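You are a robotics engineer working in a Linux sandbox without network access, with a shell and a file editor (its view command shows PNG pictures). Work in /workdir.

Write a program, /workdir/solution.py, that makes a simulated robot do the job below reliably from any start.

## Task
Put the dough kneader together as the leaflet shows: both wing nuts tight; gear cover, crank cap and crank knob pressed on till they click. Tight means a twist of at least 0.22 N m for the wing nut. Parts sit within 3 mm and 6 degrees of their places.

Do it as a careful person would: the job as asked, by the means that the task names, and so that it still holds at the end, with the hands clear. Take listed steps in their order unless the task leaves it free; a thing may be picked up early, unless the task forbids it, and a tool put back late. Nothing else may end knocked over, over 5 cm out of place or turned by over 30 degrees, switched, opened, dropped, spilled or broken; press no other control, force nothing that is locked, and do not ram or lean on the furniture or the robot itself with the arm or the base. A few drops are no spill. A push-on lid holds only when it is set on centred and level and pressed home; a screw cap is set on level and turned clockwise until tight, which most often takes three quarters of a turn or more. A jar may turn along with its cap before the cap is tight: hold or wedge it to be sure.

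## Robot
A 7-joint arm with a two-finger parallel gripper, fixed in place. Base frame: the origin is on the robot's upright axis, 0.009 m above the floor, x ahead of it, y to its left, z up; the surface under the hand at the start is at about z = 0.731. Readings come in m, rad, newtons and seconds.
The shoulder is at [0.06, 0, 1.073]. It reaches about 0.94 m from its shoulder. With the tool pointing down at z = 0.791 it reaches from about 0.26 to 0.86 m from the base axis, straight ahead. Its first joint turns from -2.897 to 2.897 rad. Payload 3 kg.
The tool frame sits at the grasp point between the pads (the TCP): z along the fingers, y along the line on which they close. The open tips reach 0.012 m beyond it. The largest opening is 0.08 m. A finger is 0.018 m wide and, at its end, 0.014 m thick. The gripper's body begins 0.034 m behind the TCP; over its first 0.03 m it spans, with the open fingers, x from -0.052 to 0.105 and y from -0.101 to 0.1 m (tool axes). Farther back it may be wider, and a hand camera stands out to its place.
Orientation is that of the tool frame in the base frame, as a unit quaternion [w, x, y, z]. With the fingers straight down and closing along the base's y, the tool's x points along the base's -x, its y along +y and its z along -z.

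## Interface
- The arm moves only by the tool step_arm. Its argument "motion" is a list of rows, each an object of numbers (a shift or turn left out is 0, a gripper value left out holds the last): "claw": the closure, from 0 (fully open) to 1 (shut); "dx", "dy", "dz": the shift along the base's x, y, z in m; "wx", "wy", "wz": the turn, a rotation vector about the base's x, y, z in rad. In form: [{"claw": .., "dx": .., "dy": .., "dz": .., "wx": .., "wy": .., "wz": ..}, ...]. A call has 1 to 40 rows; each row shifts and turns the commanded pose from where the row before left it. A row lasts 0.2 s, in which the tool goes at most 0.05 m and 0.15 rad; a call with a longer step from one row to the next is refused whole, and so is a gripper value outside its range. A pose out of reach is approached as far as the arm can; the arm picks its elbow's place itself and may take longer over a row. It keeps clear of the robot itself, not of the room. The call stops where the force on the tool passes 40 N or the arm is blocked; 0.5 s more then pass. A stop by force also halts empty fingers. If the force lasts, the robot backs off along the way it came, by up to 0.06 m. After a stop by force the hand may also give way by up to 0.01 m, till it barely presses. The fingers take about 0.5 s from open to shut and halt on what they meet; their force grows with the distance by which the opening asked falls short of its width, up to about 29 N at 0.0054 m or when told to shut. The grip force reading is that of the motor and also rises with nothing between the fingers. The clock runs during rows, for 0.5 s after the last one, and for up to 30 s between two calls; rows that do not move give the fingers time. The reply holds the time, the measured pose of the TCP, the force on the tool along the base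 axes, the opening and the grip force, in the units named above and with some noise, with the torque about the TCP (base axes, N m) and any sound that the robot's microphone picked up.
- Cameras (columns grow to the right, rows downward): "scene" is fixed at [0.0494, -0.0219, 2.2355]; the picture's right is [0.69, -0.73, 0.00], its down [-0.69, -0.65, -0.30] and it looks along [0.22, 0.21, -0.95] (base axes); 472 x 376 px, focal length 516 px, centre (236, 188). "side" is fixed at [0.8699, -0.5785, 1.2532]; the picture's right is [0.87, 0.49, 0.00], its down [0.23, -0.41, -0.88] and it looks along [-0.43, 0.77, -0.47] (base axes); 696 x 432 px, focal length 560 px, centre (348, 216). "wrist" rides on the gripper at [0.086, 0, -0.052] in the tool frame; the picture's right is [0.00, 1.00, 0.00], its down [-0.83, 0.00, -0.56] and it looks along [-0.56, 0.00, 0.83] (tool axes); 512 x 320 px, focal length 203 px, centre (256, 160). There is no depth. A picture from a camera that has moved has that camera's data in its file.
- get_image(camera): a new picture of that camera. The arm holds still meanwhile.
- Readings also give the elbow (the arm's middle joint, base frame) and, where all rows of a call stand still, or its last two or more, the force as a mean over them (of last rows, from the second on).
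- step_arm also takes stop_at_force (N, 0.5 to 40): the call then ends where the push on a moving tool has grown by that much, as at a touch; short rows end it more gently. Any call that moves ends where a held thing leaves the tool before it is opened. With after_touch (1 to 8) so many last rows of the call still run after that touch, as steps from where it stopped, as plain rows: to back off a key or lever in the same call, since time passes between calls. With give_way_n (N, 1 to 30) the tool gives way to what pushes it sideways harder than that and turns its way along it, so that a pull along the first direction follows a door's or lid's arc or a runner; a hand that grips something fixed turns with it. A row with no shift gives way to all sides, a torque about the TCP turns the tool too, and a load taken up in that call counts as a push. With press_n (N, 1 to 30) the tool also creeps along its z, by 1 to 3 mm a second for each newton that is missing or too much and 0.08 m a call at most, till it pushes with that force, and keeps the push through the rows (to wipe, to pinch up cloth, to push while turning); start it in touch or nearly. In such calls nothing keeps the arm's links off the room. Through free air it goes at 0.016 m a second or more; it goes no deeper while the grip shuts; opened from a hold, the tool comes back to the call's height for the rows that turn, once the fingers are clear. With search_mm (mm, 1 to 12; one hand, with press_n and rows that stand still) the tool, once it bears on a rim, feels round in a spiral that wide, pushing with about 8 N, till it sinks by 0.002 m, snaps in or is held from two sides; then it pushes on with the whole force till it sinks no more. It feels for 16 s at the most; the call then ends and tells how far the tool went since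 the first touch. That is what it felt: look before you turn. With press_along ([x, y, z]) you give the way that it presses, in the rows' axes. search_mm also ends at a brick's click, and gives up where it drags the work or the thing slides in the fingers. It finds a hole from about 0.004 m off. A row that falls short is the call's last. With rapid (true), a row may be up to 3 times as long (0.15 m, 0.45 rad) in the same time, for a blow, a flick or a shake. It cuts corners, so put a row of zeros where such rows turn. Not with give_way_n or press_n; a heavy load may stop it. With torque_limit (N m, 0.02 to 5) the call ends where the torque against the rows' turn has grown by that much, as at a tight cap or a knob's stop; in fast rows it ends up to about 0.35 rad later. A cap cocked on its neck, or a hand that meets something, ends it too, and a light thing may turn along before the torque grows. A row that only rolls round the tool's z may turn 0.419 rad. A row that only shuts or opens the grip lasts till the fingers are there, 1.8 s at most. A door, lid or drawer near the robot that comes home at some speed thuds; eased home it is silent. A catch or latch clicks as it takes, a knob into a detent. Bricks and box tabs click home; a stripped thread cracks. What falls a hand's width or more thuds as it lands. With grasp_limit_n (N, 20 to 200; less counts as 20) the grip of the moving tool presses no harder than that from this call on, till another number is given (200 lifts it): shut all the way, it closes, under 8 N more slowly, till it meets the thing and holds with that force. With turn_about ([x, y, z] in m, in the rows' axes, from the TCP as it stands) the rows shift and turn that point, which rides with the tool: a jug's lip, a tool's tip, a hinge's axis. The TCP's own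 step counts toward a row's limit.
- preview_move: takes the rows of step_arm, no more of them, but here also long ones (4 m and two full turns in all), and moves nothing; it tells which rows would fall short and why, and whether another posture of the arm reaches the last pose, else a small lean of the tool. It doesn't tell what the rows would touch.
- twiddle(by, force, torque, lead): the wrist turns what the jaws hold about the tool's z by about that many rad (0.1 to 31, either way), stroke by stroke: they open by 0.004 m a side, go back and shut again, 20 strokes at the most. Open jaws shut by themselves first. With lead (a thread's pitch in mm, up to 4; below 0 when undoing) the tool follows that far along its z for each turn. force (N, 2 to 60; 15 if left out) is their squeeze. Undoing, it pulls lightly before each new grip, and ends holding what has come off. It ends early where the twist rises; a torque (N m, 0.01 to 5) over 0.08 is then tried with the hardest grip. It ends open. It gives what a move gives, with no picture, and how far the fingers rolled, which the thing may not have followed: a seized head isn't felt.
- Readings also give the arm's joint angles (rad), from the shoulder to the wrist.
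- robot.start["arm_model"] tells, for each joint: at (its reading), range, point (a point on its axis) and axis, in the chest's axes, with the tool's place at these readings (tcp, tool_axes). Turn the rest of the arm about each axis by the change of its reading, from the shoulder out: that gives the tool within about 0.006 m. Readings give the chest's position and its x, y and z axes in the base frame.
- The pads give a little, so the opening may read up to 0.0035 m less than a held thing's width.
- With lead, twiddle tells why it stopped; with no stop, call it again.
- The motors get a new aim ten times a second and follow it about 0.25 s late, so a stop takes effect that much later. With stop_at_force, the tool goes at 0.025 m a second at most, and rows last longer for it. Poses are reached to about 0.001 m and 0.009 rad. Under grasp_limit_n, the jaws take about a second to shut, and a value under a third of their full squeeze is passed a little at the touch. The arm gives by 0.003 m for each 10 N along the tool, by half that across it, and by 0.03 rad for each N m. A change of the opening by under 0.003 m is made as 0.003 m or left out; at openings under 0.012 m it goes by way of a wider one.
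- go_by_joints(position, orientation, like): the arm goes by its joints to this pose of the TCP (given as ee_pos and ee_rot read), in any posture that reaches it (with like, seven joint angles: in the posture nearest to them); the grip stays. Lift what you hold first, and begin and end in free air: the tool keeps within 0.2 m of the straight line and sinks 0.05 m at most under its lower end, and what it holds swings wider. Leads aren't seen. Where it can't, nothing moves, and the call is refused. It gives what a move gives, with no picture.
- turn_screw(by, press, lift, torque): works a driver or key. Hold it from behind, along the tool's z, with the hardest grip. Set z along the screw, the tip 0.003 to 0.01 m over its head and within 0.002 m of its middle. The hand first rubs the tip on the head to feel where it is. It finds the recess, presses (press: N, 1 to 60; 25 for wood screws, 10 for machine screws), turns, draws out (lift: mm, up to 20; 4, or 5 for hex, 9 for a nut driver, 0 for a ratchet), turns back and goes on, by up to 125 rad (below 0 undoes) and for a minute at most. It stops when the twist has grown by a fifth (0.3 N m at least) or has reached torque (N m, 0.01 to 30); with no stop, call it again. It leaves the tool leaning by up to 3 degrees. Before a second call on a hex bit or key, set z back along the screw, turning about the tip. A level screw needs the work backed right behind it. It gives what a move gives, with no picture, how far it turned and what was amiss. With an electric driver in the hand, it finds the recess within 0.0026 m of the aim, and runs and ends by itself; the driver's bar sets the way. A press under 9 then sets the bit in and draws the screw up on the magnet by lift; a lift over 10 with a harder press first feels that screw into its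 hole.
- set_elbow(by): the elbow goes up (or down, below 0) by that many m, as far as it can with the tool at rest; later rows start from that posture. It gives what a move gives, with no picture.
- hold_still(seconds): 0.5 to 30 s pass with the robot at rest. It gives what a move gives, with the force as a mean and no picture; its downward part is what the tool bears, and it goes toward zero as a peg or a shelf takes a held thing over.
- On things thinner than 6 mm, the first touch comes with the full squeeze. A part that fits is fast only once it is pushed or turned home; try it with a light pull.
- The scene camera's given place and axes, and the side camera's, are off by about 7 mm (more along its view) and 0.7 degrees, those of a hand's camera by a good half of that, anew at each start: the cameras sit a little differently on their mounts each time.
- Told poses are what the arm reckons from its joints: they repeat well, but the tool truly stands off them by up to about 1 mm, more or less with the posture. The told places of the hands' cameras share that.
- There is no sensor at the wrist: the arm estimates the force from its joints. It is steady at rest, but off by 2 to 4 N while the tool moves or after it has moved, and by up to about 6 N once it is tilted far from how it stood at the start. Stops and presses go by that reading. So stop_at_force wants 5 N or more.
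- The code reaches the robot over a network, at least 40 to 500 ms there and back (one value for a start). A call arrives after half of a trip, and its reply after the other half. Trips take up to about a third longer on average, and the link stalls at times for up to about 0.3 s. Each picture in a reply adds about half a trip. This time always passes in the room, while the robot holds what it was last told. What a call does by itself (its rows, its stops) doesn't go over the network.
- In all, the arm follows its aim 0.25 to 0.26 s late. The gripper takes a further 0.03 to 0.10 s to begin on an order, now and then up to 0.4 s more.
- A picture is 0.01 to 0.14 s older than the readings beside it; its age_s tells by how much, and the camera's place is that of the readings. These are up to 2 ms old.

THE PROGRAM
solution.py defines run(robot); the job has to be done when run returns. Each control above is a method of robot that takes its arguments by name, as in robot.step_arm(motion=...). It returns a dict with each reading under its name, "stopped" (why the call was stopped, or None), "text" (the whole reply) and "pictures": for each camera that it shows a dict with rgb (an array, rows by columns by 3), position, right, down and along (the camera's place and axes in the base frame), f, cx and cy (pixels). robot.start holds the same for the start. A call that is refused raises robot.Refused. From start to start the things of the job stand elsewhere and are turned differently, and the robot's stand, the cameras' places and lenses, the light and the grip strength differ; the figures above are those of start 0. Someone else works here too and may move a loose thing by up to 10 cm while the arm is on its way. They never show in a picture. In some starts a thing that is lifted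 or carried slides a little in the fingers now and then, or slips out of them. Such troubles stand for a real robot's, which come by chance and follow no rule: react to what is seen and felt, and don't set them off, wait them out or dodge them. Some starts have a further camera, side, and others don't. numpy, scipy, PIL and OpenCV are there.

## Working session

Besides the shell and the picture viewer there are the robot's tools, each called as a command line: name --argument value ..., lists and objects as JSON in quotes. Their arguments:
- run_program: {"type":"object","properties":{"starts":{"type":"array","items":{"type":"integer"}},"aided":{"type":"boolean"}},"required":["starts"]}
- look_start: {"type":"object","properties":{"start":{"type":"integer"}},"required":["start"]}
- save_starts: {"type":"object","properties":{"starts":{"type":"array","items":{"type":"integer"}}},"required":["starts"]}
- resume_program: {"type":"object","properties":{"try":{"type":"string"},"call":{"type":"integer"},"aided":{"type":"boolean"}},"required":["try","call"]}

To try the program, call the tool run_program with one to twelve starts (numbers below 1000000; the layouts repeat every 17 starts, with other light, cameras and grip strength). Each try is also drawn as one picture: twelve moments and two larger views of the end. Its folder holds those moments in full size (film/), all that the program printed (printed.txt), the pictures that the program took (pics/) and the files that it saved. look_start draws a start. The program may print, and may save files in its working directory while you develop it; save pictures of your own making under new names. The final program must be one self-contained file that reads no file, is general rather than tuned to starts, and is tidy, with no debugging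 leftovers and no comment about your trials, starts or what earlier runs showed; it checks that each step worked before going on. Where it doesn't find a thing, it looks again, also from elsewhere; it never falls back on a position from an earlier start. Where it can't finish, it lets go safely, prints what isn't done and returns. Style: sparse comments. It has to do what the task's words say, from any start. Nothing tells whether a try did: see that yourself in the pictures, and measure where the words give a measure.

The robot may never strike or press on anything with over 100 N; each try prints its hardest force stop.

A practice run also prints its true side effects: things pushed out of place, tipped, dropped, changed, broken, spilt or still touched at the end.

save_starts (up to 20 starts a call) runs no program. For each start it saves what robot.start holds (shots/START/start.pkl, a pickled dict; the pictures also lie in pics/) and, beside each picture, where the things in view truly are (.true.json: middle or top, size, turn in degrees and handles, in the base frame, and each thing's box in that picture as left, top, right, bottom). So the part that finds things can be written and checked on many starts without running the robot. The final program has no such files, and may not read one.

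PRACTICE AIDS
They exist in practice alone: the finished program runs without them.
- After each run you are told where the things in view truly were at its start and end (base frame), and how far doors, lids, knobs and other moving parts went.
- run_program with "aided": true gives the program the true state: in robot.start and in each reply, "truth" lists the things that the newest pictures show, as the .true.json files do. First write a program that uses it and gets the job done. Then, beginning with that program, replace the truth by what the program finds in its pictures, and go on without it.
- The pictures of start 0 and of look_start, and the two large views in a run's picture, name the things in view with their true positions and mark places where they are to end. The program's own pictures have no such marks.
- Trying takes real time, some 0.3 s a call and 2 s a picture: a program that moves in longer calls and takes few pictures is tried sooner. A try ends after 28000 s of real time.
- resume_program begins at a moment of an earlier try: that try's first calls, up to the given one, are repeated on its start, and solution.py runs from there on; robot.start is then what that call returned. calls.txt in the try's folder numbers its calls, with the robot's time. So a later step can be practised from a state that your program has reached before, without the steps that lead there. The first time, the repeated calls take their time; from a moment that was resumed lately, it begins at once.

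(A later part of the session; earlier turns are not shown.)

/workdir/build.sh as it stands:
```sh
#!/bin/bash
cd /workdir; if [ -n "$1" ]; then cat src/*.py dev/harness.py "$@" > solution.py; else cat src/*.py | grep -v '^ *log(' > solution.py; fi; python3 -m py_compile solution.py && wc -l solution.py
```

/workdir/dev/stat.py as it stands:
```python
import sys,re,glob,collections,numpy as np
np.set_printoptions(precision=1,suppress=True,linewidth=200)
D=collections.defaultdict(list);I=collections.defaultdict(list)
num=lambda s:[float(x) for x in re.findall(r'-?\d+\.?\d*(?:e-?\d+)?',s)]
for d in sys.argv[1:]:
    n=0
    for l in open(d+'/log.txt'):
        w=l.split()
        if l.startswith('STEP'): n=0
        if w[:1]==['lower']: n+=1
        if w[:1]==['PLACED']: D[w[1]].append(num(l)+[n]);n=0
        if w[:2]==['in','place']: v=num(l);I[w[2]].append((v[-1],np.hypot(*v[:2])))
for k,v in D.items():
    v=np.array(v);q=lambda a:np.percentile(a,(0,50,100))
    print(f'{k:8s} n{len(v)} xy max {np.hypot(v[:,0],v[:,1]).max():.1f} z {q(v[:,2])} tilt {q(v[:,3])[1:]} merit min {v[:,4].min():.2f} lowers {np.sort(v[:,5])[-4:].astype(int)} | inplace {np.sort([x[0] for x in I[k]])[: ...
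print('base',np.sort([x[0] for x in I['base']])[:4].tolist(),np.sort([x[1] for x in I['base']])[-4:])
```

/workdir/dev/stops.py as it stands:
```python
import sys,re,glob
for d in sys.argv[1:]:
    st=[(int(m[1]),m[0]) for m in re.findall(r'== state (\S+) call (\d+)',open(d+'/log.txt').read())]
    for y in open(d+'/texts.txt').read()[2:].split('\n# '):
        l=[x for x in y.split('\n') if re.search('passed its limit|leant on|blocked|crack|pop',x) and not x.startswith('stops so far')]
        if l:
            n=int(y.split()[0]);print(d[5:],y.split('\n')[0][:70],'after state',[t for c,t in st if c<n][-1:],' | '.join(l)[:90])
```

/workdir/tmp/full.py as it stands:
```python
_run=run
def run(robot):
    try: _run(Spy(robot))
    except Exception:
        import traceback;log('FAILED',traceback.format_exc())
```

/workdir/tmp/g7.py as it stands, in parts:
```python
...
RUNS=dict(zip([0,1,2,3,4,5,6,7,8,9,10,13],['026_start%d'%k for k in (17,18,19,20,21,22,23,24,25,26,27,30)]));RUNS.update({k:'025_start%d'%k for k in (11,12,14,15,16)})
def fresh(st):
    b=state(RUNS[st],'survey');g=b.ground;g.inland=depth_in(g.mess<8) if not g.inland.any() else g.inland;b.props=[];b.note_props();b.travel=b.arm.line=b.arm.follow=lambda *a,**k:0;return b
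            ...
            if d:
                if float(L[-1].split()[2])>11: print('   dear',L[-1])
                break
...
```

```bash
cd /workdir; sed 's/^def fresh/RUNS[7]="034_start75"\ndef fresh/; s/if float(L\[-1\].split()\[2\])>11/if s.name=="nut"/' tmp/g7.py > tmp/g7b.py; python3 tmp/g7b.py 7, | cut -c1-170; grep "grasp nut" runs/026_start24/log.txt runs/030_start58/log.txt | cut -c1-150; grep "^nut" runs/026_start24/log.txt runs/030_start58/log.txt
```

```text
## 7
     nut 10.4 [ 0. 0. -14.] yaw 0.0 tilt 0.0 cost 0.0 roll 0.69 lean 0 w 16 False |  spot [-524.14 -92.03 0.06] yaw 162.2 tilt 0.0 1.1 hand lean 0
   dear  grasp nut -1.1 [ 0. 0. -14.] yaw -180.0 tilt 0.0 cost 0.0 roll 0.36 lean 0 w 16 True
   dear  grasp nut -1.7 [ 0. -0. -14.] yaw -0.0 tilt 0.0 cost 0.0 roll 0.35 lean 0 w 16 True
  43s
runs/026_start24/log.txt:  grasp nut -1.7 [  0.  -0. -14.] yaw 0.0 tilt [ 0. -0.] cost 0.0 roll 0.41 lean 0 w 16 True
runs/026_start24/log.txt:  grasp nut -2.4 [  0.  -0. -14.] yaw 0.0 tilt [0. 0.] cost 0.0 roll 0.26 lean 0 w 16 True
runs/026_start24/log.txt:  grasp nut -1.5 [  0.   0. -14.] yaw -0.0 tilt [0. 0.] cost 0.0 roll 0.40 lean 0 w 16 True
runs/030_start58/log.txt:  grasp nut -2.4 [  0.   0. -14.] yaw 0.0 tilt [0. 0.] cost 0.0 roll 0.26 lean 0 w 16 True
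runs/030_start58/log.txt:  grasp nut -2.1 [  0.   0. -14.] yaw 0.0 tilt [0. 0.] cost 0.0 roll 0.40 lean 0 w 16 True
runs/030_start58/log.txt:  grasp nut -1.3 [  0.  -0. -14.] yaw 0.0 tilt [0. 0.] cost 0.0 roll 0.28 lean 0 w 16 True
runs/030_start58/log.txt:  grasp nut -0.9 [  0.   0. -14.] yaw 0.0 tilt [ 0. -0.] cost 0.0 roll 0.40 lean 0 w 16 True
runs/030_start58/log.txt:  grasp nut -1.4 [  0.  -0. -14.] yaw 0.0 tilt [0. 0.] cost 0.0 roll 0.57 lean 0 w 16 True
runs/026_start24/log.txt:nut [  -5.94 -153.78   -0.51] yaw 104.6 tilt [0. 0.] 1.04
runs/026_start24/log.txt:nut [499.63  51.21  -0.29] yaw 57.4 tilt [ 0. -0.] 0.92
runs/030_start58/log.txt:nut [499.5   51.4   -0.58] yaw 57.4 tilt [ 0. -0.] 0.95
runs/030_start58/log.txt:nut [  -5.93 -153.43   -0.5 ] yaw 104.1 tilt [0. 0.] 1.00
```

```bash
cd /workdir; ./build.sh tmp/full.py; cp -r src bak/src_035
```

```text
2117 solution.py
```

run_program --starts '[75,80,81,82,83,84,85,86,87,88,89,90]'

```text
start 75: the program ran to its end; ended at 1735 s after 938 calls; force stops 0; side effects: none; picture: runs/035_start75/film.png
truly, at the start (base frame, m): kneader base middle [0.429, -0.207, 0.808], turned -102.0 degrees; kneader bowl middle [0.598, 0.164, 0.79], turned 67.0 degrees; drive shaft middle [0.47, -0.007, 0.81], turned -103.0 degrees; dough blade middle [0.382, 0.186, 0.77], turned 13.0 degrees; pillar sleeve middle [0.597, -0.036, 0.797], turned -103.0 degrees; pillar sleeve middle [0.533, -0.021, 0.797], turned -103.0 degrees; kneader bridge middle [0.342, -0.588, 0.771], turned -13.0 degrees; post washer middle [0.256, -0.378, 0.754], turned -103.0 degrees; post washer middle [0.244, -0.432, 0.754], turned -103.0 degrees; brass bush middle [0.347, -0.517, 0.753], turned -103.0 degrees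; large gear middle [0.48, -0.542, 0.754], turned -103.0 degrees; steel pinion middle [0.635, -0.557, 0.765], turned 69.0 degrees; kneader crank middle [0.61, -0.611, 0.75], turned -12.0 degrees; breaker rod middle [0.378, 0.081, 0.785], turned -103.0 degrees; water dripper middle [0.292, 0.037, 0.759], turned 174.0 degrees; wing nut middle [0.28, -0.168, 0.746], turned -178.0 degrees
truly, at the end (base frame, m): kneader base middle [0.428, -0.207, 0.808], turned -102.0 degrees; kneader bowl middle [0.429, -0.206, 0.802], turned 51.0 degrees; drive shaft middle [0.429, -0.206, 0.832], turned -164.0 degrees; dough blade middle [0.439, -0.209, 0.796], turned 16.0 degrees; pillar sleeve middle [0.403, -0.324, 0.809], turned -96.0 degrees; pillar sleeve middle [0.453, -0.09, 0.809], turned -72.0 degrees; kneader bridge middle [0.428, -0.207, 0.876], turned -102.0 degrees; post washer middle [0.453, -0.089, 0.871], turned -12.0 degrees; post washer middle [0.402, -0.324, 0.871], turned -15.0 degrees; brass bush middle [0.429, -0.207, 0.87], turned -39.0 degrees; large gear middle [0.429, -0.206, 0.887], turned -103.0 degrees; steel pinion middle [0.421, -0.239, 0.899], turned 78.0 degrees; kneader crank middle [0.414, -0.27, 0.918], turned -102.0 degrees; breaker rod middle [0.441, -0.152, 0.845], turned -88.0 degrees; water dripper middle [0.413, -0.281, 0.876], turned 74.0 degrees; wing nut middle [0.453, -0.089, 0.881], turned -95.0 degrees
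The kneader is put together.

start 80: the program ran to its end; ended at 1803 s after 986 calls; force stops 0; side effects: none; picture: runs/035_start80/film.png
truly, at the start (base frame, m): kneader base middle [0.42, 0.449, 0.804], turned -40.0 degrees; kneader bowl middle [0.155, 0.764, 0.786], turned 22.0 degrees; drive shaft middle [0.252, 0.568, 0.806], turned -40.0 degrees; dough blade middle [0.009, 0.575, 0.765], turned -25.0 degrees; pillar sleeve middle [0.335, 0.668, 0.793], turned -40.0 degrees; pillar sleeve middle [0.294, 0.618, 0.793], turned -40.0 degrees; kneader bridge middle [0.714, 0.192, 0.767], turned 50.0 degrees; post washer middle [0.488, 0.21, 0.75], turned -40.0 degrees; post washer middle [0.531, 0.175, 0.75], turned -40.0 degrees; brass bush middle [0.653, 0.229, 0.749], turned -40.0 degrees; large gear middle [0.842, 0.164, 0.742], turned 44.0 degrees; steel pinion middle [0.648, 0.318, 0.769], turned -180.0 degrees; kneader crank middle [0.419, 0.261, 0.746], turned -68.0 degrees; breaker rod middle [0.132, 0.525, 0.781], turned -40.0 degrees; water dripper middle [0.185, 0.472, 0.763], turned 64.0 degrees; wing nut middle [0.27, 0.381, 0.742], turned -169.0 degrees
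truly, at the end (base frame, m): kneader base middle [0.42, 0.449, 0.804], turned -40.0 degrees; kneader bowl middle [0.421, 0.45, 0.798], turned -5.0 degrees; drive shaft middle [0.421, 0.45, 0.828], turned -41.0 degrees; dough blade middle [0.425, 0.44, 0.792], turned -40.0 degrees; pillar sleeve middle [0.328, 0.526, 0.805], turned -33.0 degrees; pillar sleeve middle [0.513, 0.372, 0.805], turned -12.0 degrees; kneader bridge middle [0.421, 0.449, 0.872], turned -40.0 degrees; post washer middle [0.328, 0.526, 0.867], turned -128.0 degrees; post washer middle [0.513, 0.373, 0.867], turned -132.0 degrees; brass bush middle [0.421, 0.449, 0.866], turned -39.0 degrees; large gear middle [0.421, 0.449, 0.883], turned 140.0 degrees; steel pinion middle [0.446, 0.428, 0.895], turned -40.0 degrees; kneader crank middle [0.47, 0.408, 0.914], turned -40.0 degrees; breaker rod middle [0.378, 0.485, 0.841], turned -19.0 degrees; water dripper middle [0.48, 0.401, 0.872], turned 31.0 degrees; wing nut middle [0.328, 0.526, 0.877], turned -29.0 degrees
The kneader is put together.

start 81: the program ran to its end; ended at 2365 s after 1146 calls; force stops 0; side effects: none; picture: runs/035_start81/film.png
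truly, at the start (base frame, m): kneader base middle [0.418, 0.505, 0.804], turned -34.0 degrees; kneader bowl middle [0.116, 0.786, 0.786], turned 43.0 degrees; drive shaft middle [0.239, 0.606, 0.806], turned -34.0 degrees; dough blade middle [0.192, 0.46, 0.761], turned -10.0 degrees; pillar sleeve middle [0.311, 0.714, 0.793], turned -34.0 degrees; pillar sleeve middle [0.275, 0.66, 0.793], turned -34.0 degrees; kneader bridge middle [0.738, 0.281, 0.767], turned 56.0 degrees; post washer middle [0.512, 0.275, 0.75], turned -34.0 degrees; post washer middle [0.557, 0.245, 0.75], turned -34.0 degrees; brass bush middle [0.674, 0.312, 0.749], turned -34.0 degrees; large gear middle [0.729, 0.402, 0.75], turned -116.0 degrees; steel pinion middle [0.769, 0.536, 0.761], turned 71.0 degrees; kneader crank middle [0.635, 0.249, 0.754], turned -124.0 degrees; breaker rod middle [0.124, 0.55, 0.781], turned -34.0 degrees; water dripper middle [0.424, 0.338, 0.755], turned 71.0 degrees; wing nut middle [0.286, 0.436, 0.742], turned 84.0 degrees
truly, at the end (base frame, m): kneader base middle [0.418, 0.505, 0.804], turned -34.0 degrees; kneader bowl middle [0.419, 0.506, 0.798], turned 21.0 degrees; drive shaft middle [0.419, 0.507, 0.828], turned -90.0 degrees; dough blade middle [0.424, 0.498, 0.792], turned -32.0 degrees; pillar sleeve middle [0.518, 0.439, 0.805], turned -28.0 degrees; pillar sleeve middle [0.319, 0.571, 0.805], turned -19.0 degrees; kneader bridge middle [0.419, 0.505, 0.872], turned -34.0 degrees; post washer middle [0.518, 0.439, 0.867], turned 38.0 degrees; post washer middle [0.319, 0.572, 0.867], turned 45.0 degrees; brass bush middle [0.419, 0.506, 0.866], turned -3.0 degrees; large gear middle [0.419, 0.507, 0.883], turned -33.0 degrees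; steel pinion middle [0.447, 0.487, 0.895], turned 146.0 degrees; kneader crank middle [0.473, 0.469, 0.914], turned -34.0 degrees; breaker rod middle [0.373, 0.537, 0.841], turned 5.0 degrees; water dripper middle [0.483, 0.464, 0.872], turned 138.0 degrees; wing nut middle [0.318, 0.572, 0.876], turned -25.0 degrees
The kneader is put together.

start 82: the program ran to its end; ended at 2348 s after 1095 calls; force stops 0; side effects: none; picture: runs/035_start82/film.png
truly, at the start (base frame, m): kneader base middle [0.242, 0.408, 0.802], turned -30.0 degrees; kneader bowl middle [-0.009, 0.661, 0.784], turned -32.0 degrees; drive shaft middle [0.07, 0.524, 0.804], turned -32.0 degrees; dough blade middle [-0.183, 0.519, 0.763], turned -140.0 degrees; pillar sleeve middle [0.139, 0.634, 0.791], turned -32.0 degrees; pillar sleeve middle [0.104, 0.579, 0.791], turned -32.0 degrees; kneader bridge middle [0.578, 0.214, 0.765], turned 58.0 degrees; post washer middle [0.352, 0.201, 0.747], turned -32.0 degrees; post washer middle [0.399, 0.172, 0.747], turned -32.0 degrees; brass bush middle [0.513, 0.243, 0.746], turned -32.0 degrees; large gear middle [0.662, 0.187, 0.739], turned 59.0 degrees; steel pinion middle [0.458, 0.158, 0.767], turned -122.0 degrees; kneader crank middle [0.469, 0.341, 0.752], turned -32.0 degrees; breaker rod middle [-0.043, 0.465, 0.779], turned -32.0 degrees; water dripper middle [0.102, 0.306, 0.753], turned -74.0 degrees; wing nut middle [0.228, 0.265, 0.74], turned 139.0 degrees
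truly, at the end (base frame, m): kneader base middle [0.241, 0.407, 0.802], turned -30.0 degrees; kneader bowl middle [0.242, 0.407, 0.796], turned -73.0 degrees; drive shaft middle [0.242, 0.407, 0.826], turned -36.0 degrees; dough blade middle [0.231, 0.408, 0.789], turned -155.0 degrees; pillar sleeve middle [0.345, 0.347, 0.803], turned -30.0 degrees; pillar sleeve middle [0.137, 0.467, 0.803], turned -37.0 degrees; kneader bridge middle [0.242, 0.407, 0.87], turned -30.0 degrees; brass bush middle [0.242, 0.407, 0.863], turned -40.0 degrees; large gear middle [0.242, 0.407, 0.88], turned 81.0 degrees; steel pinion middle [0.271, 0.39, 0.892], turned -29.0 degrees; kneader crank middle [0.298, 0.374, 0.911], turned -29.0 degrees; breaker rod middle [0.193, 0.435, 0.839], turned -10.0 degrees; water dripper middle [0.308, 0.369, 0.87], turned 13.0 degrees; wing nut middle [0.137, 0.467, 0.874], turned 159.0 degrees; wing nut middle [0.346, 0.347, 0.874], turned -20.0 degrees; gear cover middle [0.251, 0.401, 0.879], turned -30.0 degrees
The kneader is put together.

start 83: the program ran to its end; ended at 1993 s after 1001 calls; force stops 0; side effects: none; picture: runs/035_start83/film.png
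truly, at the start (base frame, m): kneader base middle [0.486, -0.056, 0.814], turned -93.0 degrees; kneader bowl middle [0.582, 0.389, 0.795], turned 120.0 degrees; drive shaft middle [0.482, 0.149, 0.816], turned -93.0 degrees; dough blade middle [0.391, 0.31, 0.776], turned -93.0 degrees; pillar sleeve middle [0.612, 0.142, 0.803], turned -93.0 degrees; pillar sleeve middle [0.547, 0.146, 0.803], turned -93.0 degrees; kneader bridge middle [0.454, -0.445, 0.777], turned -3.0 degrees; post washer middle [0.334, -0.253, 0.76], turned -93.0 degrees; post washer middle [0.331, -0.308, 0.76], turned -93.0 degrees; brass bush middle [0.448, -0.375, 0.759], turned -93.0 degrees; large gear middle [0.697, -0.375, 0.752], turned 111.0 degrees; steel pinion middle [0.512, -0.252, 0.779], turned 83.0 degrees; kneader crank middle [0.345, 0.0, 0.756], turned 26.0 degrees; breaker rod middle [0.376, 0.22, 0.791], turned -93.0 degrees; water dripper middle [0.315, 0.116, 0.765], turned 106.0 degrees; wing nut middle [0.319, -0.073, 0.752], turned 158.0 degrees
truly, at the end (base frame, m): kneader base middle [0.484, -0.056, 0.814], turned -93.0 degrees; kneader bowl middle [0.485, -0.055, 0.808], turned 175.0 degrees; drive shaft middle [0.485, -0.055, 0.838], turned -154.0 degrees; dough blade middle [0.479, -0.064, 0.802], turned -94.0 degrees; pillar sleeve middle [0.491, 0.064, 0.815], turned -77.0 degrees; pillar sleeve middle [0.478, -0.176, 0.815], turned -78.0 degrees; kneader bridge middle [0.485, -0.056, 0.882], turned -93.0 degrees; post washer middle [0.492, 0.064, 0.877], turned 173.0 degrees; post washer middle [0.477, -0.176, 0.877], turned 174.0 degrees; brass bush middle [0.485, -0.056, 0.876], turned -26.0 degrees; large gear middle [0.485, -0.055, 0.893],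 turned -94.0 degrees; steel pinion middle [0.483, -0.09, 0.905], turned 86.0 degrees; kneader crank middle [0.481, -0.121, 0.924], turned -94.0 degrees; breaker rod middle [0.488, 0.0, 0.851], turned -87.0 degrees; water dripper middle [0.482, -0.132, 0.882], turned -38.0 degrees; wing nut middle [0.478, -0.176, 0.886], turned -109.0 degrees
The kneader is put together.

start 84: the program ran to its end; ended at 2409 s after 996 calls; force stops 0; side effects: none; picture: runs/035_start84/film.png
truly, at the start (base frame, m): kneader base middle [0.359, -0.315, 0.802], turned -120.0 degrees; kneader bowl middle [0.598, 0.007, 0.784], turned 45.0 degrees; drive shaft middle [0.466, -0.135, 0.804], turned -121.0 degrees; dough blade middle [0.45, 0.138, 0.761], turned 109.0 degrees; pillar sleeve middle [0.577, -0.202, 0.791], turned -121.0 degrees; pillar sleeve middle [0.521, -0.168, 0.791], turned -121.0 degrees; kneader bridge middle [0.162, -0.647, 0.765], turned -31.0 degrees; post washer middle [0.147, -0.421, 0.748], turned -121.0 degrees; post washer middle [0.118, -0.468, 0.748], turned -121.0 degrees; brass bush middle [0.19, -0.582, 0.747], turned -121.0 degrees; large gear middle [0.414, -0.688, 0.74], turned 59.0 degrees; steel pinion middle [0.105, -0.76, 0.759], turned 164.0 degrees; kneader crank middle [0.288, -0.536, 0.752], turned -121.0 degrees; breaker rod middle [0.405, -0.022, 0.779], turned -121.0 degrees; water dripper middle [0.194, -0.233, 0.753], turned -146.0 degrees; wing nut middle [0.227, -0.298, 0.74], turned -139.0 degrees
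truly, at the end (base frame, m): kneader base middle [0.358, -0.314, 0.802], turned -120.0 degrees; kneader bowl middle [0.359, -0.313, 0.796], turned -76.0 degrees; drive shaft middle [0.359, -0.312, 0.826], turned -177.0 degrees; dough blade middle [0.369, -0.317, 0.79], turned 3.0 degrees; pillar sleeve middle [0.299, -0.418, 0.803], turned 145.0 degrees; pillar sleeve middle [0.417, -0.21, 0.803], turned -94.0 degrees; kneader bridge middle [0.358, -0.313, 0.87], turned -119.0 degrees; post washer middle [0.417, -0.21, 0.864], turned 149.0 degrees; post washer middle [0.299, -0.418, 0.864], turned -50.0 degrees; brass bush middle [0.359, -0.313, 0.864], turned -47.0 degrees; large gear middle [0.359, -0.312, 0.881], turned 58.0 degrees; steel pinion middle [0.342, -0.342, 0.892], turned -119.0 degrees; kneader crank middle [0.326, -0.37, 0.912], turned -119.0 degrees; breaker rod middle [0.387, -0.265, 0.839], turned -93.0 degrees; water dripper middle [0.322, -0.38, 0.87], turned 120.0 degrees; wing nut middle [0.299, -0.418, 0.874], turned -87.0 degrees
The kneader is put together.

start 85: the program ran to its end; ended at 2142 s after 1036 calls; force stops 0; side effects: none; picture: runs/035_start85/film.png
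truly, at the start (base frame, m): kneader base middle [0.422, 0.288, 0.82], turned -45.0 degrees; kneader bowl middle [0.219, 0.653, 0.802], turned 132.0 degrees; drive shaft middle [0.286, 0.436, 0.822], turned -49.0 degrees; dough blade middle [0.028, 0.505, 0.782], turned 132.0 degrees; pillar sleeve middle [0.384, 0.521, 0.809], turned -49.0 degrees; pillar sleeve middle [0.335, 0.479, 0.809], turned -49.0 degrees; kneader bridge middle [0.677, -0.012, 0.783], turned 41.0 degrees; post washer middle [0.458, 0.044, 0.766], turned -49.0 degrees; post washer middle [0.494, 0.002, 0.766], turned -49.0 degrees; brass bush middle [0.624, 0.035, 0.765], turned -49.0 degrees; large gear middle [0.84, 0.206, 0.758], turned -123.0 degrees; steel pinion middle [0.587, 0.143, 0.785], turned -78.0 degrees; kneader crank middle [0.355, 0.117, 0.762], turned 136.0 degrees; breaker rod middle [0.16, 0.414, 0.797], turned -49.0 degrees; water dripper middle [0.105, 0.458, 0.779], turned 4.0 degrees; wing nut middle [0.498, -0.075, 0.76], turned 22.0 degrees
truly, at the end (base frame, m): kneader base middle [0.421, 0.288, 0.82], turned -45.0 degrees; kneader bowl middle [0.422, 0.288, 0.814], turned 80.0 degrees; drive shaft middle [0.421, 0.288, 0.844], turned -105.0 degrees; dough blade middle [0.429, 0.296, 0.808], turned 75.0 degrees; pillar sleeve middle [0.506, 0.202, 0.821], turned -43.0 degrees; pillar sleeve middle [0.336, 0.372, 0.821], turned -21.0 degrees; kneader bridge middle [0.421, 0.287, 0.888], turned -45.0 degrees; post washer middle [0.336, 0.372, 0.883], turned 43.0 degrees; post washer middle [0.506, 0.203, 0.883], turned -149.0 degrees; brass bush middle [0.422, 0.288, 0.882], turned -44.0 degrees; large gear middle [0.421, 0.288, 0.899], turned -45.0 degrees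; steel pinion middle [0.445, 0.264, 0.911], turned 134.0 degrees; kneader crank middle [0.467, 0.241, 0.93], turned -45.0 degrees; breaker rod middle [0.382, 0.327, 0.857], turned -32.0 degrees; water dripper middle [0.475, 0.235, 0.888], turned 38.0 degrees; wing nut middle [0.336, 0.372, 0.893], turned 149.0 degrees
The kneader is put together.

start 86: the program ran to its end; ended at 1727 s after 934 calls; force stops 0; side effects: none; picture: runs/035_start86/film.png
truly, at the start (base frame, m): kneader base middle [0.467, 0.201, 0.811], turned -58.0 degrees; kneader bowl middle [0.338, 0.583, 0.793], turned -82.0 degrees; drive shaft middle [0.357, 0.37, 0.813], turned -60.0 degrees; dough blade middle [0.14, 0.511, 0.77], turned 70.0 degrees; pillar sleeve middle [0.469, 0.435, 0.8], turned -60.0 degrees; pillar sleeve middle [0.413, 0.403, 0.8], turned -60.0 degrees; kneader bridge middle [0.661, -0.142, 0.774], turned 30.0 degrees; post washer middle [0.456, -0.047, 0.756], turned -60.0 degrees; post washer middle [0.483, -0.095, 0.756], turned -60.0 degrees; brass bush middle [0.617, -0.086, 0.756], turned -60.0 degrees; large gear middle [0.834, 0.057, 0.749], turned 147.0 degrees; steel pinion middle [0.655, -0.005, 0.776], turned 17.0 degrees; kneader crank middle [0.401, -0.002, 0.753], turned 66.0 degrees; breaker rod middle [0.229, 0.37, 0.788], turned -60.0 degrees; water dripper middle [0.297, 0.206, 0.762], turned -156.0 degrees; wing nut middle [0.368, 0.079, 0.749], turned 139.0 degrees
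truly, at the end (base frame, m): kneader base middle [0.466, 0.2, 0.811], turned -58.0 degrees; kneader bowl middle [0.467, 0.2, 0.805], turned -123.0 degrees; drive shaft middle [0.467, 0.201, 0.835], turned -119.0 degrees; dough blade middle [0.476, 0.206, 0.799], turned 61.0 degrees; pillar sleeve middle [0.403, 0.302, 0.812], turned -45.0 degrees; pillar sleeve middle [0.53, 0.099, 0.812], turned -37.0 degrees; kneader bridge middle [0.466, 0.2, 0.879], turned -58.0 degrees; post washer middle [0.402, 0.302, 0.873], turned 32.0 degrees; post washer middle [0.53, 0.099, 0.873], turned 28.0 degrees; brass bush middle [0.466, 0.2, 0.873], turned -61.0 degrees; large gear middle [0.467, 0.201, 0.89], turned 121.0 degrees; steel pinion middle [0.484, 0.171, 0.901], turned 123.0 degrees; kneader crank middle [0.501, 0.145, 0.921], turned -57.0 degrees; breaker rod middle [0.437, 0.247, 0.848], turned -47.0 degrees; water dripper middle [0.507, 0.136, 0.879], turned -61.0 degrees; wing nut middle [0.402, 0.302, 0.883], turned -48.0 degrees
The kneader is put together.

start 87: the program ran to its end; ended at 1978 s after 976 calls; force stops 0; side effects: none; picture: runs/035_start87/film.png
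truly, at the start (base frame, m): kneader base middle [0.403, 0.407, 0.816], turned -40.0 degrees; kneader bowl middle [0.128, 0.721, 0.798], turned 144.0 degrees; drive shaft middle [0.241, 0.529, 0.817], turned -39.0 degrees; dough blade middle [-0.003, 0.589, 0.777], turned 158.0 degrees; pillar sleeve middle [0.323, 0.63, 0.805], turned -39.0 degrees; pillar sleeve middle [0.282, 0.579, 0.805], turned -39.0 degrees; kneader bridge middle [0.705, 0.157, 0.779], turned 51.0 degrees; post washer middle [0.48, 0.173, 0.761], turned -39.0 degrees; post washer middle [0.522, 0.138, 0.761], turned -39.0 degrees; brass bush middle [0.645, 0.193, 0.76], turned -39.0 degrees; large gear middle [0.726, 0.301, 0.761], turned -39.0 degrees; steel pinion middle [0.804, 0.372, 0.773], turned -171.0 degrees; kneader crank middle [0.417, 0.206, 0.758], turned 46.0 degrees; breaker rod middle [0.121, 0.485, 0.793], turned -39.0 degrees; water dripper middle [0.099, 0.421, 0.766], turned 68.0 degrees; wing nut middle [0.24, 0.375, 0.753], turned -35.0 degrees
truly, at the end (base frame, m): kneader base middle [0.403, 0.406, 0.816], turned -40.0 degrees; kneader bowl middle [0.404, 0.407, 0.81], turned 95.0 degrees; drive shaft middle [0.404, 0.407, 0.839], turned -99.0 degrees; dough blade middle [0.41, 0.415, 0.803], turned 81.0 degrees; pillar sleeve middle [0.494, 0.329, 0.817], turned -41.0 degrees; pillar sleeve middle [0.311, 0.484, 0.817], turned -11.0 degrees; kneader bridge middle [0.403, 0.407, 0.884], turned -40.0 degrees; post washer middle [0.312, 0.484, 0.878], turned 37.0 degrees; post washer middle [0.495, 0.329, 0.878], turned -127.0 degrees; brass bush middle [0.403, 0.407, 0.877], turned -32.0 degrees; large gear middle [0.404, 0.407, 0.894], turned -41.0 degrees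; steel pinion middle [0.429, 0.385, 0.906], turned -40.0 degrees; kneader crank middle [0.452, 0.364, 0.925], turned -40.0 degrees; breaker rod middle [0.361, 0.443, 0.853], turned -14.0 degrees; water dripper middle [0.461, 0.358, 0.883], turned 97.0 degrees; wing nut middle [0.311, 0.484, 0.888], turned -31.0 degrees
The kneader is put together.

start 88: the program ran to its end; ended at 2334 s after 1112 calls; force stops 0; side effects: none; picture: runs/035_start88/film.png
truly, at the start (base frame, m): kneader base middle [0.439, 0.463, 0.81], turned -48.0 degrees; kneader bowl middle [0.269, 0.769, 0.792], turned -50.0 degrees; drive shaft middle [0.302, 0.614, 0.811], turned -50.0 degrees; dough blade middle [0.11, 0.7, 0.771], turned -16.0 degrees; pillar sleeve middle [0.401, 0.697, 0.799], turned -50.0 degrees; pillar sleeve middle [0.352, 0.656, 0.799], turned -50.0 degrees; kneader bridge middle [0.69, 0.162, 0.773], turned 40.0 degrees; post washer middle [0.472, 0.22, 0.755], turned -50.0 degrees; post washer middle [0.507, 0.178, 0.755], turned -50.0 degrees; brass bush middle [0.638, 0.209, 0.754], turned -50.0 degrees; large gear middle [0.675, 0.281, 0.755], turned 173.0 degrees; steel pinion middle [0.528, 0.084, 0.767], turned -70.0 degrees; kneader crank middle [0.361, 0.339, 0.752], turned -38.0 degrees; breaker rod middle [0.176, 0.592, 0.787], turned -50.0 degrees; water dripper middle [0.236, 0.463, 0.76], turned 23.0 degrees; wing nut middle [0.303, 0.406, 0.747], turned 58.0 degrees
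truly, at the end (base frame, m): kneader base middle [0.438, 0.462, 0.81], turned -48.0 degrees; kneader bowl middle [0.438, 0.463, 0.804], turned -73.0 degrees; drive shaft middle [0.438, 0.464, 0.833], turned -53.0 degrees; dough blade middle [0.44, 0.453, 0.797], turned -54.0 degrees; pillar sleeve middle [0.358, 0.551, 0.811], turned -36.0 degrees; pillar sleeve middle [0.519, 0.373, 0.811], turned -73.0 degrees; kneader bridge middle [0.438, 0.463, 0.878], turned -48.0 degrees; post washer middle [0.358, 0.551, 0.872], turned 41.0 degrees; post washer middle [0.518, 0.373, 0.872], turned -43.0 degrees; brass bush middle [0.438, 0.464, 0.871], turned -115.0 degrees; large gear middle [0.438, 0.464, 0.888], turned 131.0 degrees; steel pinion middle [0.46, 0.438, 0.9], turned -48.0 degrees; kneader crank middle [0.481, 0.414, 0.919], turned -47.0 degrees; breaker rod middle [0.401, 0.504, 0.847], turned -28.0 degrees; water dripper middle [0.489, 0.407, 0.877], turned 10.0 degrees; wing nut middle [0.519, 0.373, 0.882], turned 141.0 degrees
The kneader is put together.

start 89: the program ran to its end; ended at 1955 s after 932 calls; force stops 0; side effects: none; picture: runs/035_start89/film.png
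truly, at the start (base frame, m): kneader base middle [0.506, 0.173, 0.815], turned -59.0 degrees; kneader bowl middle [0.349, 0.558, 0.797], turned -122.0 degrees; drive shaft middle [0.382, 0.343, 0.817], turned -57.0 degrees; dough blade middle [0.227, 0.413, 0.777], turned -141.0 degrees; pillar sleeve middle [0.491, 0.414, 0.804], turned -57.0 degrees; pillar sleeve middle [0.436, 0.379, 0.804], turned -57.0 degrees; kneader bridge middle [0.71, -0.153, 0.778], turned 33.0 degrees; post washer middle [0.5, -0.069, 0.76], turned -57.0 degrees; post washer middle [0.53, -0.115, 0.76], turned -57.0 degrees; brass bush middle [0.664, -0.099, 0.76], turned -57.0 degrees; large gear middle [0.559, -0.06, 0.761], turned 55.0 degrees; steel pinion middle [0.428, -0.032, 0.772], turned -106.0 degrees; kneader crank middle [0.665, 0.008, 0.765], turned -57.0 degrees; breaker rod middle [0.254, 0.338, 0.792], turned -57.0 degrees; water dripper middle [0.38, 0.075, 0.766], turned 105.0 degrees; wing nut middle [0.623, -0.13, 0.761], turned -19.0 degrees
truly, at the end (base frame, m): kneader base middle [0.506, 0.173, 0.815], turned -60.0 degrees; kneader bowl middle [0.507, 0.174, 0.809], turned -156.0 degrees; drive shaft middle [0.507, 0.174, 0.839], turned -121.0 degrees; dough blade middle [0.498, 0.179, 0.803], turned 180.0 degrees; pillar sleeve middle [0.445, 0.276, 0.816], turned -45.0 degrees; pillar sleeve middle [0.567, 0.069, 0.816], turned -51.0 degrees; kneader bridge middle [0.506, 0.174, 0.883], turned -59.0 degrees; brass bush middle [0.507, 0.174, 0.877], turned -70.0 degrees; large gear middle [0.507, 0.174, 0.894], turned 120.0 degrees; steel pinion middle [0.523, 0.145, 0.905], turned -58.0 degrees; kneader crank middle [0.539, 0.118, 0.924], turned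 -58.0 degrees; breaker rod middle [0.478, 0.223, 0.852], turned -28.0 degrees; water dripper middle [0.546, 0.109, 0.883], turned -172.0 degrees; wing nut middle [0.567, 0.069, 0.887], turned 131.0 degrees; wing nut middle [0.445, 0.276, 0.887], turned 135.0 degrees; gear cover middle [0.512, 0.165, 0.892], turned -59.0 degrees
The kneader is put together.

start 90: the program ran to its end; ended at 1953 s after 1056 calls; force stops 0; side effects: none; picture: runs/035_start90/film.png
truly, at the start (base frame, m): kneader base middle [0.38, 0.414, 0.82], turned -32.0 degrees; kneader bowl middle [0.118, 0.646, 0.802], turned -32.0 degrees; drive shaft middle [0.198, 0.509, 0.822], turned -32.0 degrees; dough blade middle [-0.02, 0.497, 0.782], turned -117.0 degrees; pillar sleeve middle [0.266, 0.619, 0.809], turned -32.0 degrees; pillar sleeve middle [0.232, 0.564, 0.809], turned -32.0 degrees; kneader bridge middle [0.707, 0.2, 0.783], turned 58.0 degrees; post washer middle [0.481, 0.187, 0.766], turned -32.0 degrees; post washer middle [0.528, 0.158, 0.766], turned -32.0 degrees; brass bush middle [0.642, 0.229, 0.765], turned -32.0 degrees; large gear middle [0.8, 0.427, 0.758], turned 179.0 degrees; steel pinion middle [0.611, 0.156, 0.785], turned 136.0 degrees; kneader crank middle [0.61, 0.331, 0.77], turned 148.0 degrees; breaker rod middle [0.085, 0.449, 0.797], turned -32.0 degrees; water dripper middle [0.217, 0.372, 0.771], turned 156.0 degrees; wing nut middle [0.412, 0.23, 0.758], turned 108.0 degrees
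truly, at the end (base frame, m): kneader base middle [0.38, 0.413, 0.82], turned -32.0 degrees; kneader bowl middle [0.38, 0.415, 0.814], turned -73.0 degrees; drive shaft middle [0.38, 0.414, 0.844], turned -91.0 degrees; dough blade middle [0.37, 0.414, 0.808], turned -151.0 degrees; pillar sleeve middle [0.278, 0.476, 0.821], turned -30.0 degrees; pillar sleeve middle [0.482, 0.35, 0.821], turned -17.0 degrees; kneader bridge middle [0.381, 0.413, 0.888], turned -32.0 degrees; post washer middle [0.278, 0.476, 0.882], turned -123.0 degrees; post washer middle [0.483, 0.351, 0.882], turned -115.0 degrees; brass bush middle [0.38, 0.414, 0.882], turned 8.0 degrees; large gear middle [0.38, 0.414, 0.899], turned -31.0 degrees; steel pinion middle [0.409, 0.396, 0.91], turned -32.0 degrees; kneader crank middle [0.436, 0.379, 0.93], turned -32.0 degrees; breaker rod middle [0.333, 0.443, 0.857], turned -12.0 degrees; water dripper middle [0.446, 0.374, 0.888], turned -102.0 degrees; wing nut middle [0.278, 0.476, 0.892], turned 160.0 degrees
The kneader is put together.
```

```bash
cd /workdir; for r in runs/035_*; do echo $r; grep -E 'STEP|TROUBLE|FAILED|untwist' $r/log.txt | grep -B1 -E 'TROUBLE|FAILED|untwist' | grep -v '^--' | cut -c1-100; done; python3 dev/stat.py runs/034_* runs/035_*; python3 dev/stops.py runs/034_* runs/035_*
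```

```text
runs/035_start75
runs/035_start80
runs/035_start81
TROUBLE something is in the way of the fingers 
TROUBLE the fingers missed the part 
TROUBLE something is in the way of the fingers 
runs/035_start82
TROUBLE the part slipped out of the fingers heard: thud | stopped in row 23: the held thing left the
runs/035_start83
STEP 0 bowl None
  untwist [-2.204, -0.304, 1.981, 1.911, 0.307, 1.126, -0.208]
  untwisted [0.033, 0.134, -0.171, 1.922, 0.021, 1.086, -0.012] 
runs/035_start84
STEP 3 sleeve None
  untwist [0.072, 0.232, -0.941, 1.939, 0.211, 1.072, -0.145]
  untwisted [-0.684, 0.143, -0.136, 1.943, 0.026, 1.058, -0.017] 
STEP 17 knob None
TROUBLE the knob has moved 
runs/035_start85
TROUBLE the fingers missed the part 
TROUBLE the fingers missed the part 
TROUBLE the part slipped out of the fingers heard: thud | stopped in row 28: the held thing left the
runs/035_start86
runs/035_start87
runs/035_start88
STEP 7 washer None
TROUBLE the part slipped out of the fingers heard: thud | stopped in row 8: the held thing left the 
STEP 11 gear None
TROUBLE something is in the way of the fingers 
STEP 14 dripper None
TROUBLE the part slipped out of the fingers stopped in row 4: the held thing left the tool; the comm
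runs/035_start89
runs/035_start90
TROUBLE the part slipped out of the fingers heard: thud | stopped in row 11: the held thing left the
STEP 1 shaft None
TROUBLE the part slipped out of the fingers stopped in row 8: the held thing left the tool; the comm
bowl     n24 xy max 2.1 z [-0.2  0.2  1.4] tilt [0.  0.9] merit min 0.80 lowers [1 1 1 2] | inplace [0.9, 0.94] [2.2 2.4]
shaft    n24 xy max 0.9 z [-0.3 -0.1  0.3] tilt [0. 0.] merit min 0.84 lowers [1 1 1 1] | inplace [1.14, 1.15] [0.4 0.5]
blade    n24 xy max 2.2 z [-0.2  0.2  0.7] tilt [0. 0.] merit min 0.83 lowers [1 1 1 2] | inplace [1.11, 1.13] [0.5 0.7]
sleeve   n48 xy max 0.9 z [-0.9 -0.6 -0.4] tilt [0. 0.] merit min 0.84 lowers [2 2 2 2] | inplace [1.11, 1.17] [0.8 0.8]
bridge   n26 xy max 1.1 z [-0.6 -0.3  0.1] tilt [0.  1.4] merit min 0.86 lowers [1 1 1 1] | inplace [0.9, 0.93] [1.3 1.4]
washer   n48 xy max 0.9 z [-1.4 -0.3 -0.1] tilt [0.  5.9] merit min 0.68 lowers [1 1 1 3] | inplace [1.05, 1.18] [0.5 0.8]
nut      n47 xy max 1.3 z [-0.7  0.   1. ] tilt [0.  3.1] merit min 0.83 lowers [1 1 1 2] | inplace [1.03, 1.08] [1.2 1.7]
bush     n23 xy max 1.0 z [-1.2 -0.1  1.3] tilt [0.  4.1] merit min 0.84 lowers [1 1 1 1] | inplace [0.95, 0.99] [0.9 1.1]
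gear     n23 xy max 1.6 z [-0.4 -0.1  1.1] tilt [0. 0.] merit min 0.98 lowers [1 1 1 1] | inplace [1.36, 1.36] [0.6 0.8]
pinion   n23 xy max 0.8 z [-0.1  0.6  1.6] tilt [0. 0.] merit min 0.81 lowers [1 1 1 2] | inplace [1.16, 1.24] [0.7 0.9]
cover    n23 xy max 0.6 z [-1.  -0.4  0.6] tilt [0.  1.1] merit min 0.92 lowers [1 1 2 2] | inplace [1.15, 1.17] [0.9 1.2]
dripper  n23 xy max 1.3 z [-0.1  0.5  1.2] tilt [0.  1.4] merit min 0.98 lowers [1 1 1 1] | inplace [1.07, 1.09] [0.9 0.9]
rod      n23 xy max 1.0 z [-0.3  0.2  0.9] tilt [0. 1.] merit min 1.17 lowers [1 1 1 1] | inplace [1.09, 1.14] [0.6 0.6]
crank    n23 xy max 1.3 z [0.1 0.6 1.5] tilt [5.2 5.5] merit min 0.88 lowers [1 1 1 1] | inplace [1.02, 1.03] [1.1 1.9]
knob     n23 xy max 2.2 z [0.8 1.4 2. ] tilt [6.  6.1] merit min 0.91 lowers [1 1 1 1] | inplace [0.23, 0.99] [1.1 1.5]
cap      n23 xy max 1.5 z [0.4 1.2 2.3] tilt [3.9 5.7] merit min 0.72 lowers [1 1 1 1] | inplace [1.02, 1.06] [0.5 0.6]
base [0.0, 0.0, 0.0, 0.0] [1.  1.  1.1 1.4]
```

```bash
cd /workdir; for r in runs/034_* runs/035_*; do grep "review knob" $r/log.txt | tail -1 | cut -c14-90; done; for r in runs/035_start81 runs/035_start85 runs/035_start82 runs/035_start90; do echo $r; awk '/state survey/{f=1} /STEP 0/{f=0} f' $r/log.txt | grep -E 'TROUBLE|closed|blocked|drag|spot|in place' | cut -c1-120; done
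```

```text
 [ 97.4    0.08 177.24] yaw 28.3 tilt [0.1 3.8] 0.97
 [ 97.62   0.87 176.72] yaw -16.1 tilt [0.4 3.6] 1.03
 [ 98.46   0.34 176.29] yaw 19.3 tilt [0.8 3.5] 0.99
 [ 97.58   0.2  176.6 ] yaw -18.2 tilt [1.3 3.5] 0.97
 [ 97.58   0.41 177.58] yaw -27.0 tilt [0.8 3.6] 1.01
 [ 97.76   0.81 176.92] yaw -8.5 tilt [-0.1  3.5] 1.01
 [ 97.95   0.63 176.16] yaw 19.4 tilt [0.8 3.6] 1.02
 [ 97.55   0.04 176.05] yaw 18.6 tilt [0.8 3.7] 0.98
 [ 98.1    0.67 176.36] yaw -2.5 tilt [-0.2  3.5] 1.09
 [ 97.94   0.08 176.43] yaw 27.3 tilt [1.  3.7] 1.04
 [ 97.07   0.21 177.08] yaw 124.4 tilt [1.5 3.5] 1.00
 [ 97.81   0.62 177.46] yaw 42.5 tilt [1.2 3.6] 1.00
 [ 98.12   0.06 176.86] yaw -8.5 tilt [0.6 3.6] 0.98
 [ 97.71   0.12 176.31] yaw -40.6 tilt [0.1 3.8] 0.96
 [ 97.92   0.38 177.55] yaw -33.3 tilt [0.8 3.6] 0.95
 [ 97.61  -0.2  176.86] yaw -25.7 tilt [0.2 3.7] 1.04
 [ 97.35   0.52 176.83] yaw 43.0 tilt [1.2 3.6] 0.95
 [ 98.29   0.15 176.66] yaw 40.3 tilt [0.4 3.7] 1.03
 [ 98.21   0.23 177.14] yaw 21.9 tilt [0.8 3.6] 1.03
 [ 97.65   0.13 176.43] yaw 23.7 tilt [1.1 3.6] 1.04
 [ 97.78   0.61 176.72] yaw -32.3 tilt [0.6 3.5] 1.01
 [ 96.98   1.44 176.76] yaw -20.2 tilt [0.9 3.9] 1.02
 [ 98.23   0.07 176.69] yaw -1.1 tilt [0.7 3.5] 1.02
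runs/035_start81
  drag [  2.05 -11.24  50.62] yaw 91.6 tilt [41.8  3. ] [-22.34 -33.18   0.  ] 208.2 roll 0.25 0.06237651010453582
  in place cover [ 0.1  -0.47 -0.23] yaw 0.0 tilt [ 0. -0.] 1.17
  blocked [ 3.55  0.75 20.35] yaw -0.1 tilt [-0.4 -0.1] stopped in row 13: the force on the tool changed by as much as w
TROUBLE something is in the way of the fingers 
  drag [11.46 -7.84 53.05] yaw 97.4 tilt [48.5  5.3] [-22.34 -33.18   0.  ] 172.2 roll 0.52 0.10125647082027292
  in place nut [ 0.44 -0.01 -0.08] yaw 0.2 tilt [ 0. -0.] 1.26
  closed 10.0 0.0349 [-0.2  0.9  0.4] [-0.33 -0.13  0.02] yaw 0.1 tilt [-0.1 -0.2]
  spot [-523.78  -91.63   -0.07] yaw 3.6 tilt [0. 0.] 2.0 hand lean 2
  in place nut [-0.43  0.12 -0.02] yaw 0.3 tilt [0. 0.] 1.29
  closed 10.0 0.0079 [0.2 0.3 0.8] [ 0.01 -0.16  0.13] yaw -0.1 tilt [ 0.2 -0.2]
TROUBLE the fingers missed the part 
  drag [ -6.18 -18.9    8.04] yaw -67.4 tilt [ 85.4 -27.9] [-39.2    7.94   0.  ] 31.2 roll -0.00 0.5176183394684836
  in place nut [ 0.49 -0.13  0.  ] yaw -0.3 tilt [0. 0.] 1.20
  blocked [ 0.25  0.58 17.93] yaw 0.1 tilt [ 0.4 -0.2] stopped in row 5: the force on the tool changed by as much as was
TROUBLE something is in the way of the fingers 
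  drag [ 6.26 18.88  8.16] yaw 85.9 tilt [-85.   28.2] [ 22.11 -33.33   0.  ] 50.1 roll -0.52 0.5436970973783193
  in place nut [ 0.01 -0.05  0.01] yaw -0.1 tilt [ 0. -0.] 1.17
  closed 10.0 0.0337 [ 0.   0.  -0.2] [ 0.21  0.35 -0.08] yaw 0.0 tilt [-0.2 -0.1]
  spot [533.94 -94.9   21.39] yaw -165.6 tilt [-20.6 -12.7] 8.5 hand lean 66
  in place nut [ 0.14 -0.28 -0.05] yaw -0.5 tilt [ 0. -0.] 1.27
  closed 1.6 0.0338 [-0.9  2.2  4.1] [-1.07 -0.27 -1.35] yaw -0.1 tilt [0.1 0.2]
  spot [530.49 -90.98  10.91] yaw 81.8 tilt [ 8.2 12.5] 3.6 hand lean 54
  in place pinion [-0.62  0.59 -0.2 ] yaw -0.2 tilt [ 0. -0.] 1.43
  closed 10.0 0.0092 [-0.3  2.5  3.3] [ 0.44 -0.18  0.  ] yaw 0.1 tilt [ 0.1 -0.1]
  spot [ 580.19 -140.14   -0.07] yaw 123.6 tilt [0. 0.] 9.7 hand lean 32
runs/035_start85
  in place nut [ 0.2  -0.33 -0.01] yaw -0.0 tilt [ 0. -0.] 1.23
  closed 1.4 0.0144 [1.2 1.7 6.4] [ 0.68 -1.56 -4.2 ] yaw 0.0 tilt [-0.5  0.2]
TROUBLE the fingers missed the part 
  in place nut [0.06 0.02 0.  ] yaw 0.0 tilt [ 0. -0.] 1.22
  closed 1.7 0.0141 [1.6 1.2 6.3] [ 0.63  0.22 -5.18] yaw 0.1 tilt [0.  0.1]
TROUBLE the fingers missed the part 
  in place nut [-0.1  -0.22  0.01] yaw 0.6 tilt [0. 0.] 1.25
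  closed 3.5 0.0342 [ 0.7  0.1 -0.6] [-0.23 -0.22 -0.6 ] yaw 0.2 tilt [-0.2 -0.1]
  spot [ 532.22 -163.36    0.16] yaw 105.2 tilt [0. 0.] 1.6 hand lean 7
  in place nut [-0.31  0.31  0.05] yaw -0.5 tilt [0. 0.] 1.29
  closed 4.0 0.0346 [-0.8 -0.8 -0.5] [ 0.09  0.06 -0.2 ] yaw 0.1 tilt [-0.2  0. ]
  spot [-16.16 220.82  27.49] yaw 105.1 tilt [  6.9 -31.1] 6.6 hand lean 66
TROUBLE the part slipped out of the fingers heard: thud | stopped in row 28: the held thing left the tool; the commanded
  in place nut [-0.22  0.55  0.09] yaw -0.0 tilt [ 0. -0.] 1.37
  closed 1.7 0.0336 [0.3 0.1 5.4] [ 1.39 -0.61 -1.96] yaw -0.2 tilt [-0.1 -0.4]
  spot [-16.5  218.64  13.22] yaw -87.2 tilt [ -9.5 -28.4] 4.4 hand lean 37
runs/035_start82
  in place nut [-0.38 -0.25 -0.01] yaw 0.0 tilt [ 0. -0.] 1.15
  closed 10.0 0.0151 [0.5 0.  0.9] [-0.23 -0.08 -0.03] yaw -0.0 tilt [-0.1  0.1]
  spot [532.12 -91.83  -0.53] yaw 59.9 tilt [0. 0.] 1.4 hand lean 1
TROUBLE the part slipped out of the fingers heard: thud | stopped in row 23: the held thing left the tool; the commanded
runs/035_start90
  in place gear [ 0.14 -0.    0.05] yaw 0.0 tilt [0. 0.] 1.63
  closed 9.0 0.0204 [ 2.1 -0.6  0.9] [-0.17  0.14 -0.17] yaw -0.0 tilt [0.1 0. ]
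  spot [532.03 -43.72   0.08] yaw 61.7 tilt [0. 0.] 1.8 hand lean 22
TROUBLE the part slipped out of the fingers heard: thud | stopped in row 11: the held thing left the tool; the commanded
  in place gear [-0.08 -0.34 -0.08] yaw -0.2 tilt [ 0. -0.] 1.49
  closed 8.4 0.0204 [ 0.4  0.1 -0.2] [-0.24 -0.    0.51] yaw -0.1 tilt [ 0. -0.]
  spot [532.03 -43.72   0.08] yaw 61.7 tilt [0. 0.] 1.7 hand lean 30
```

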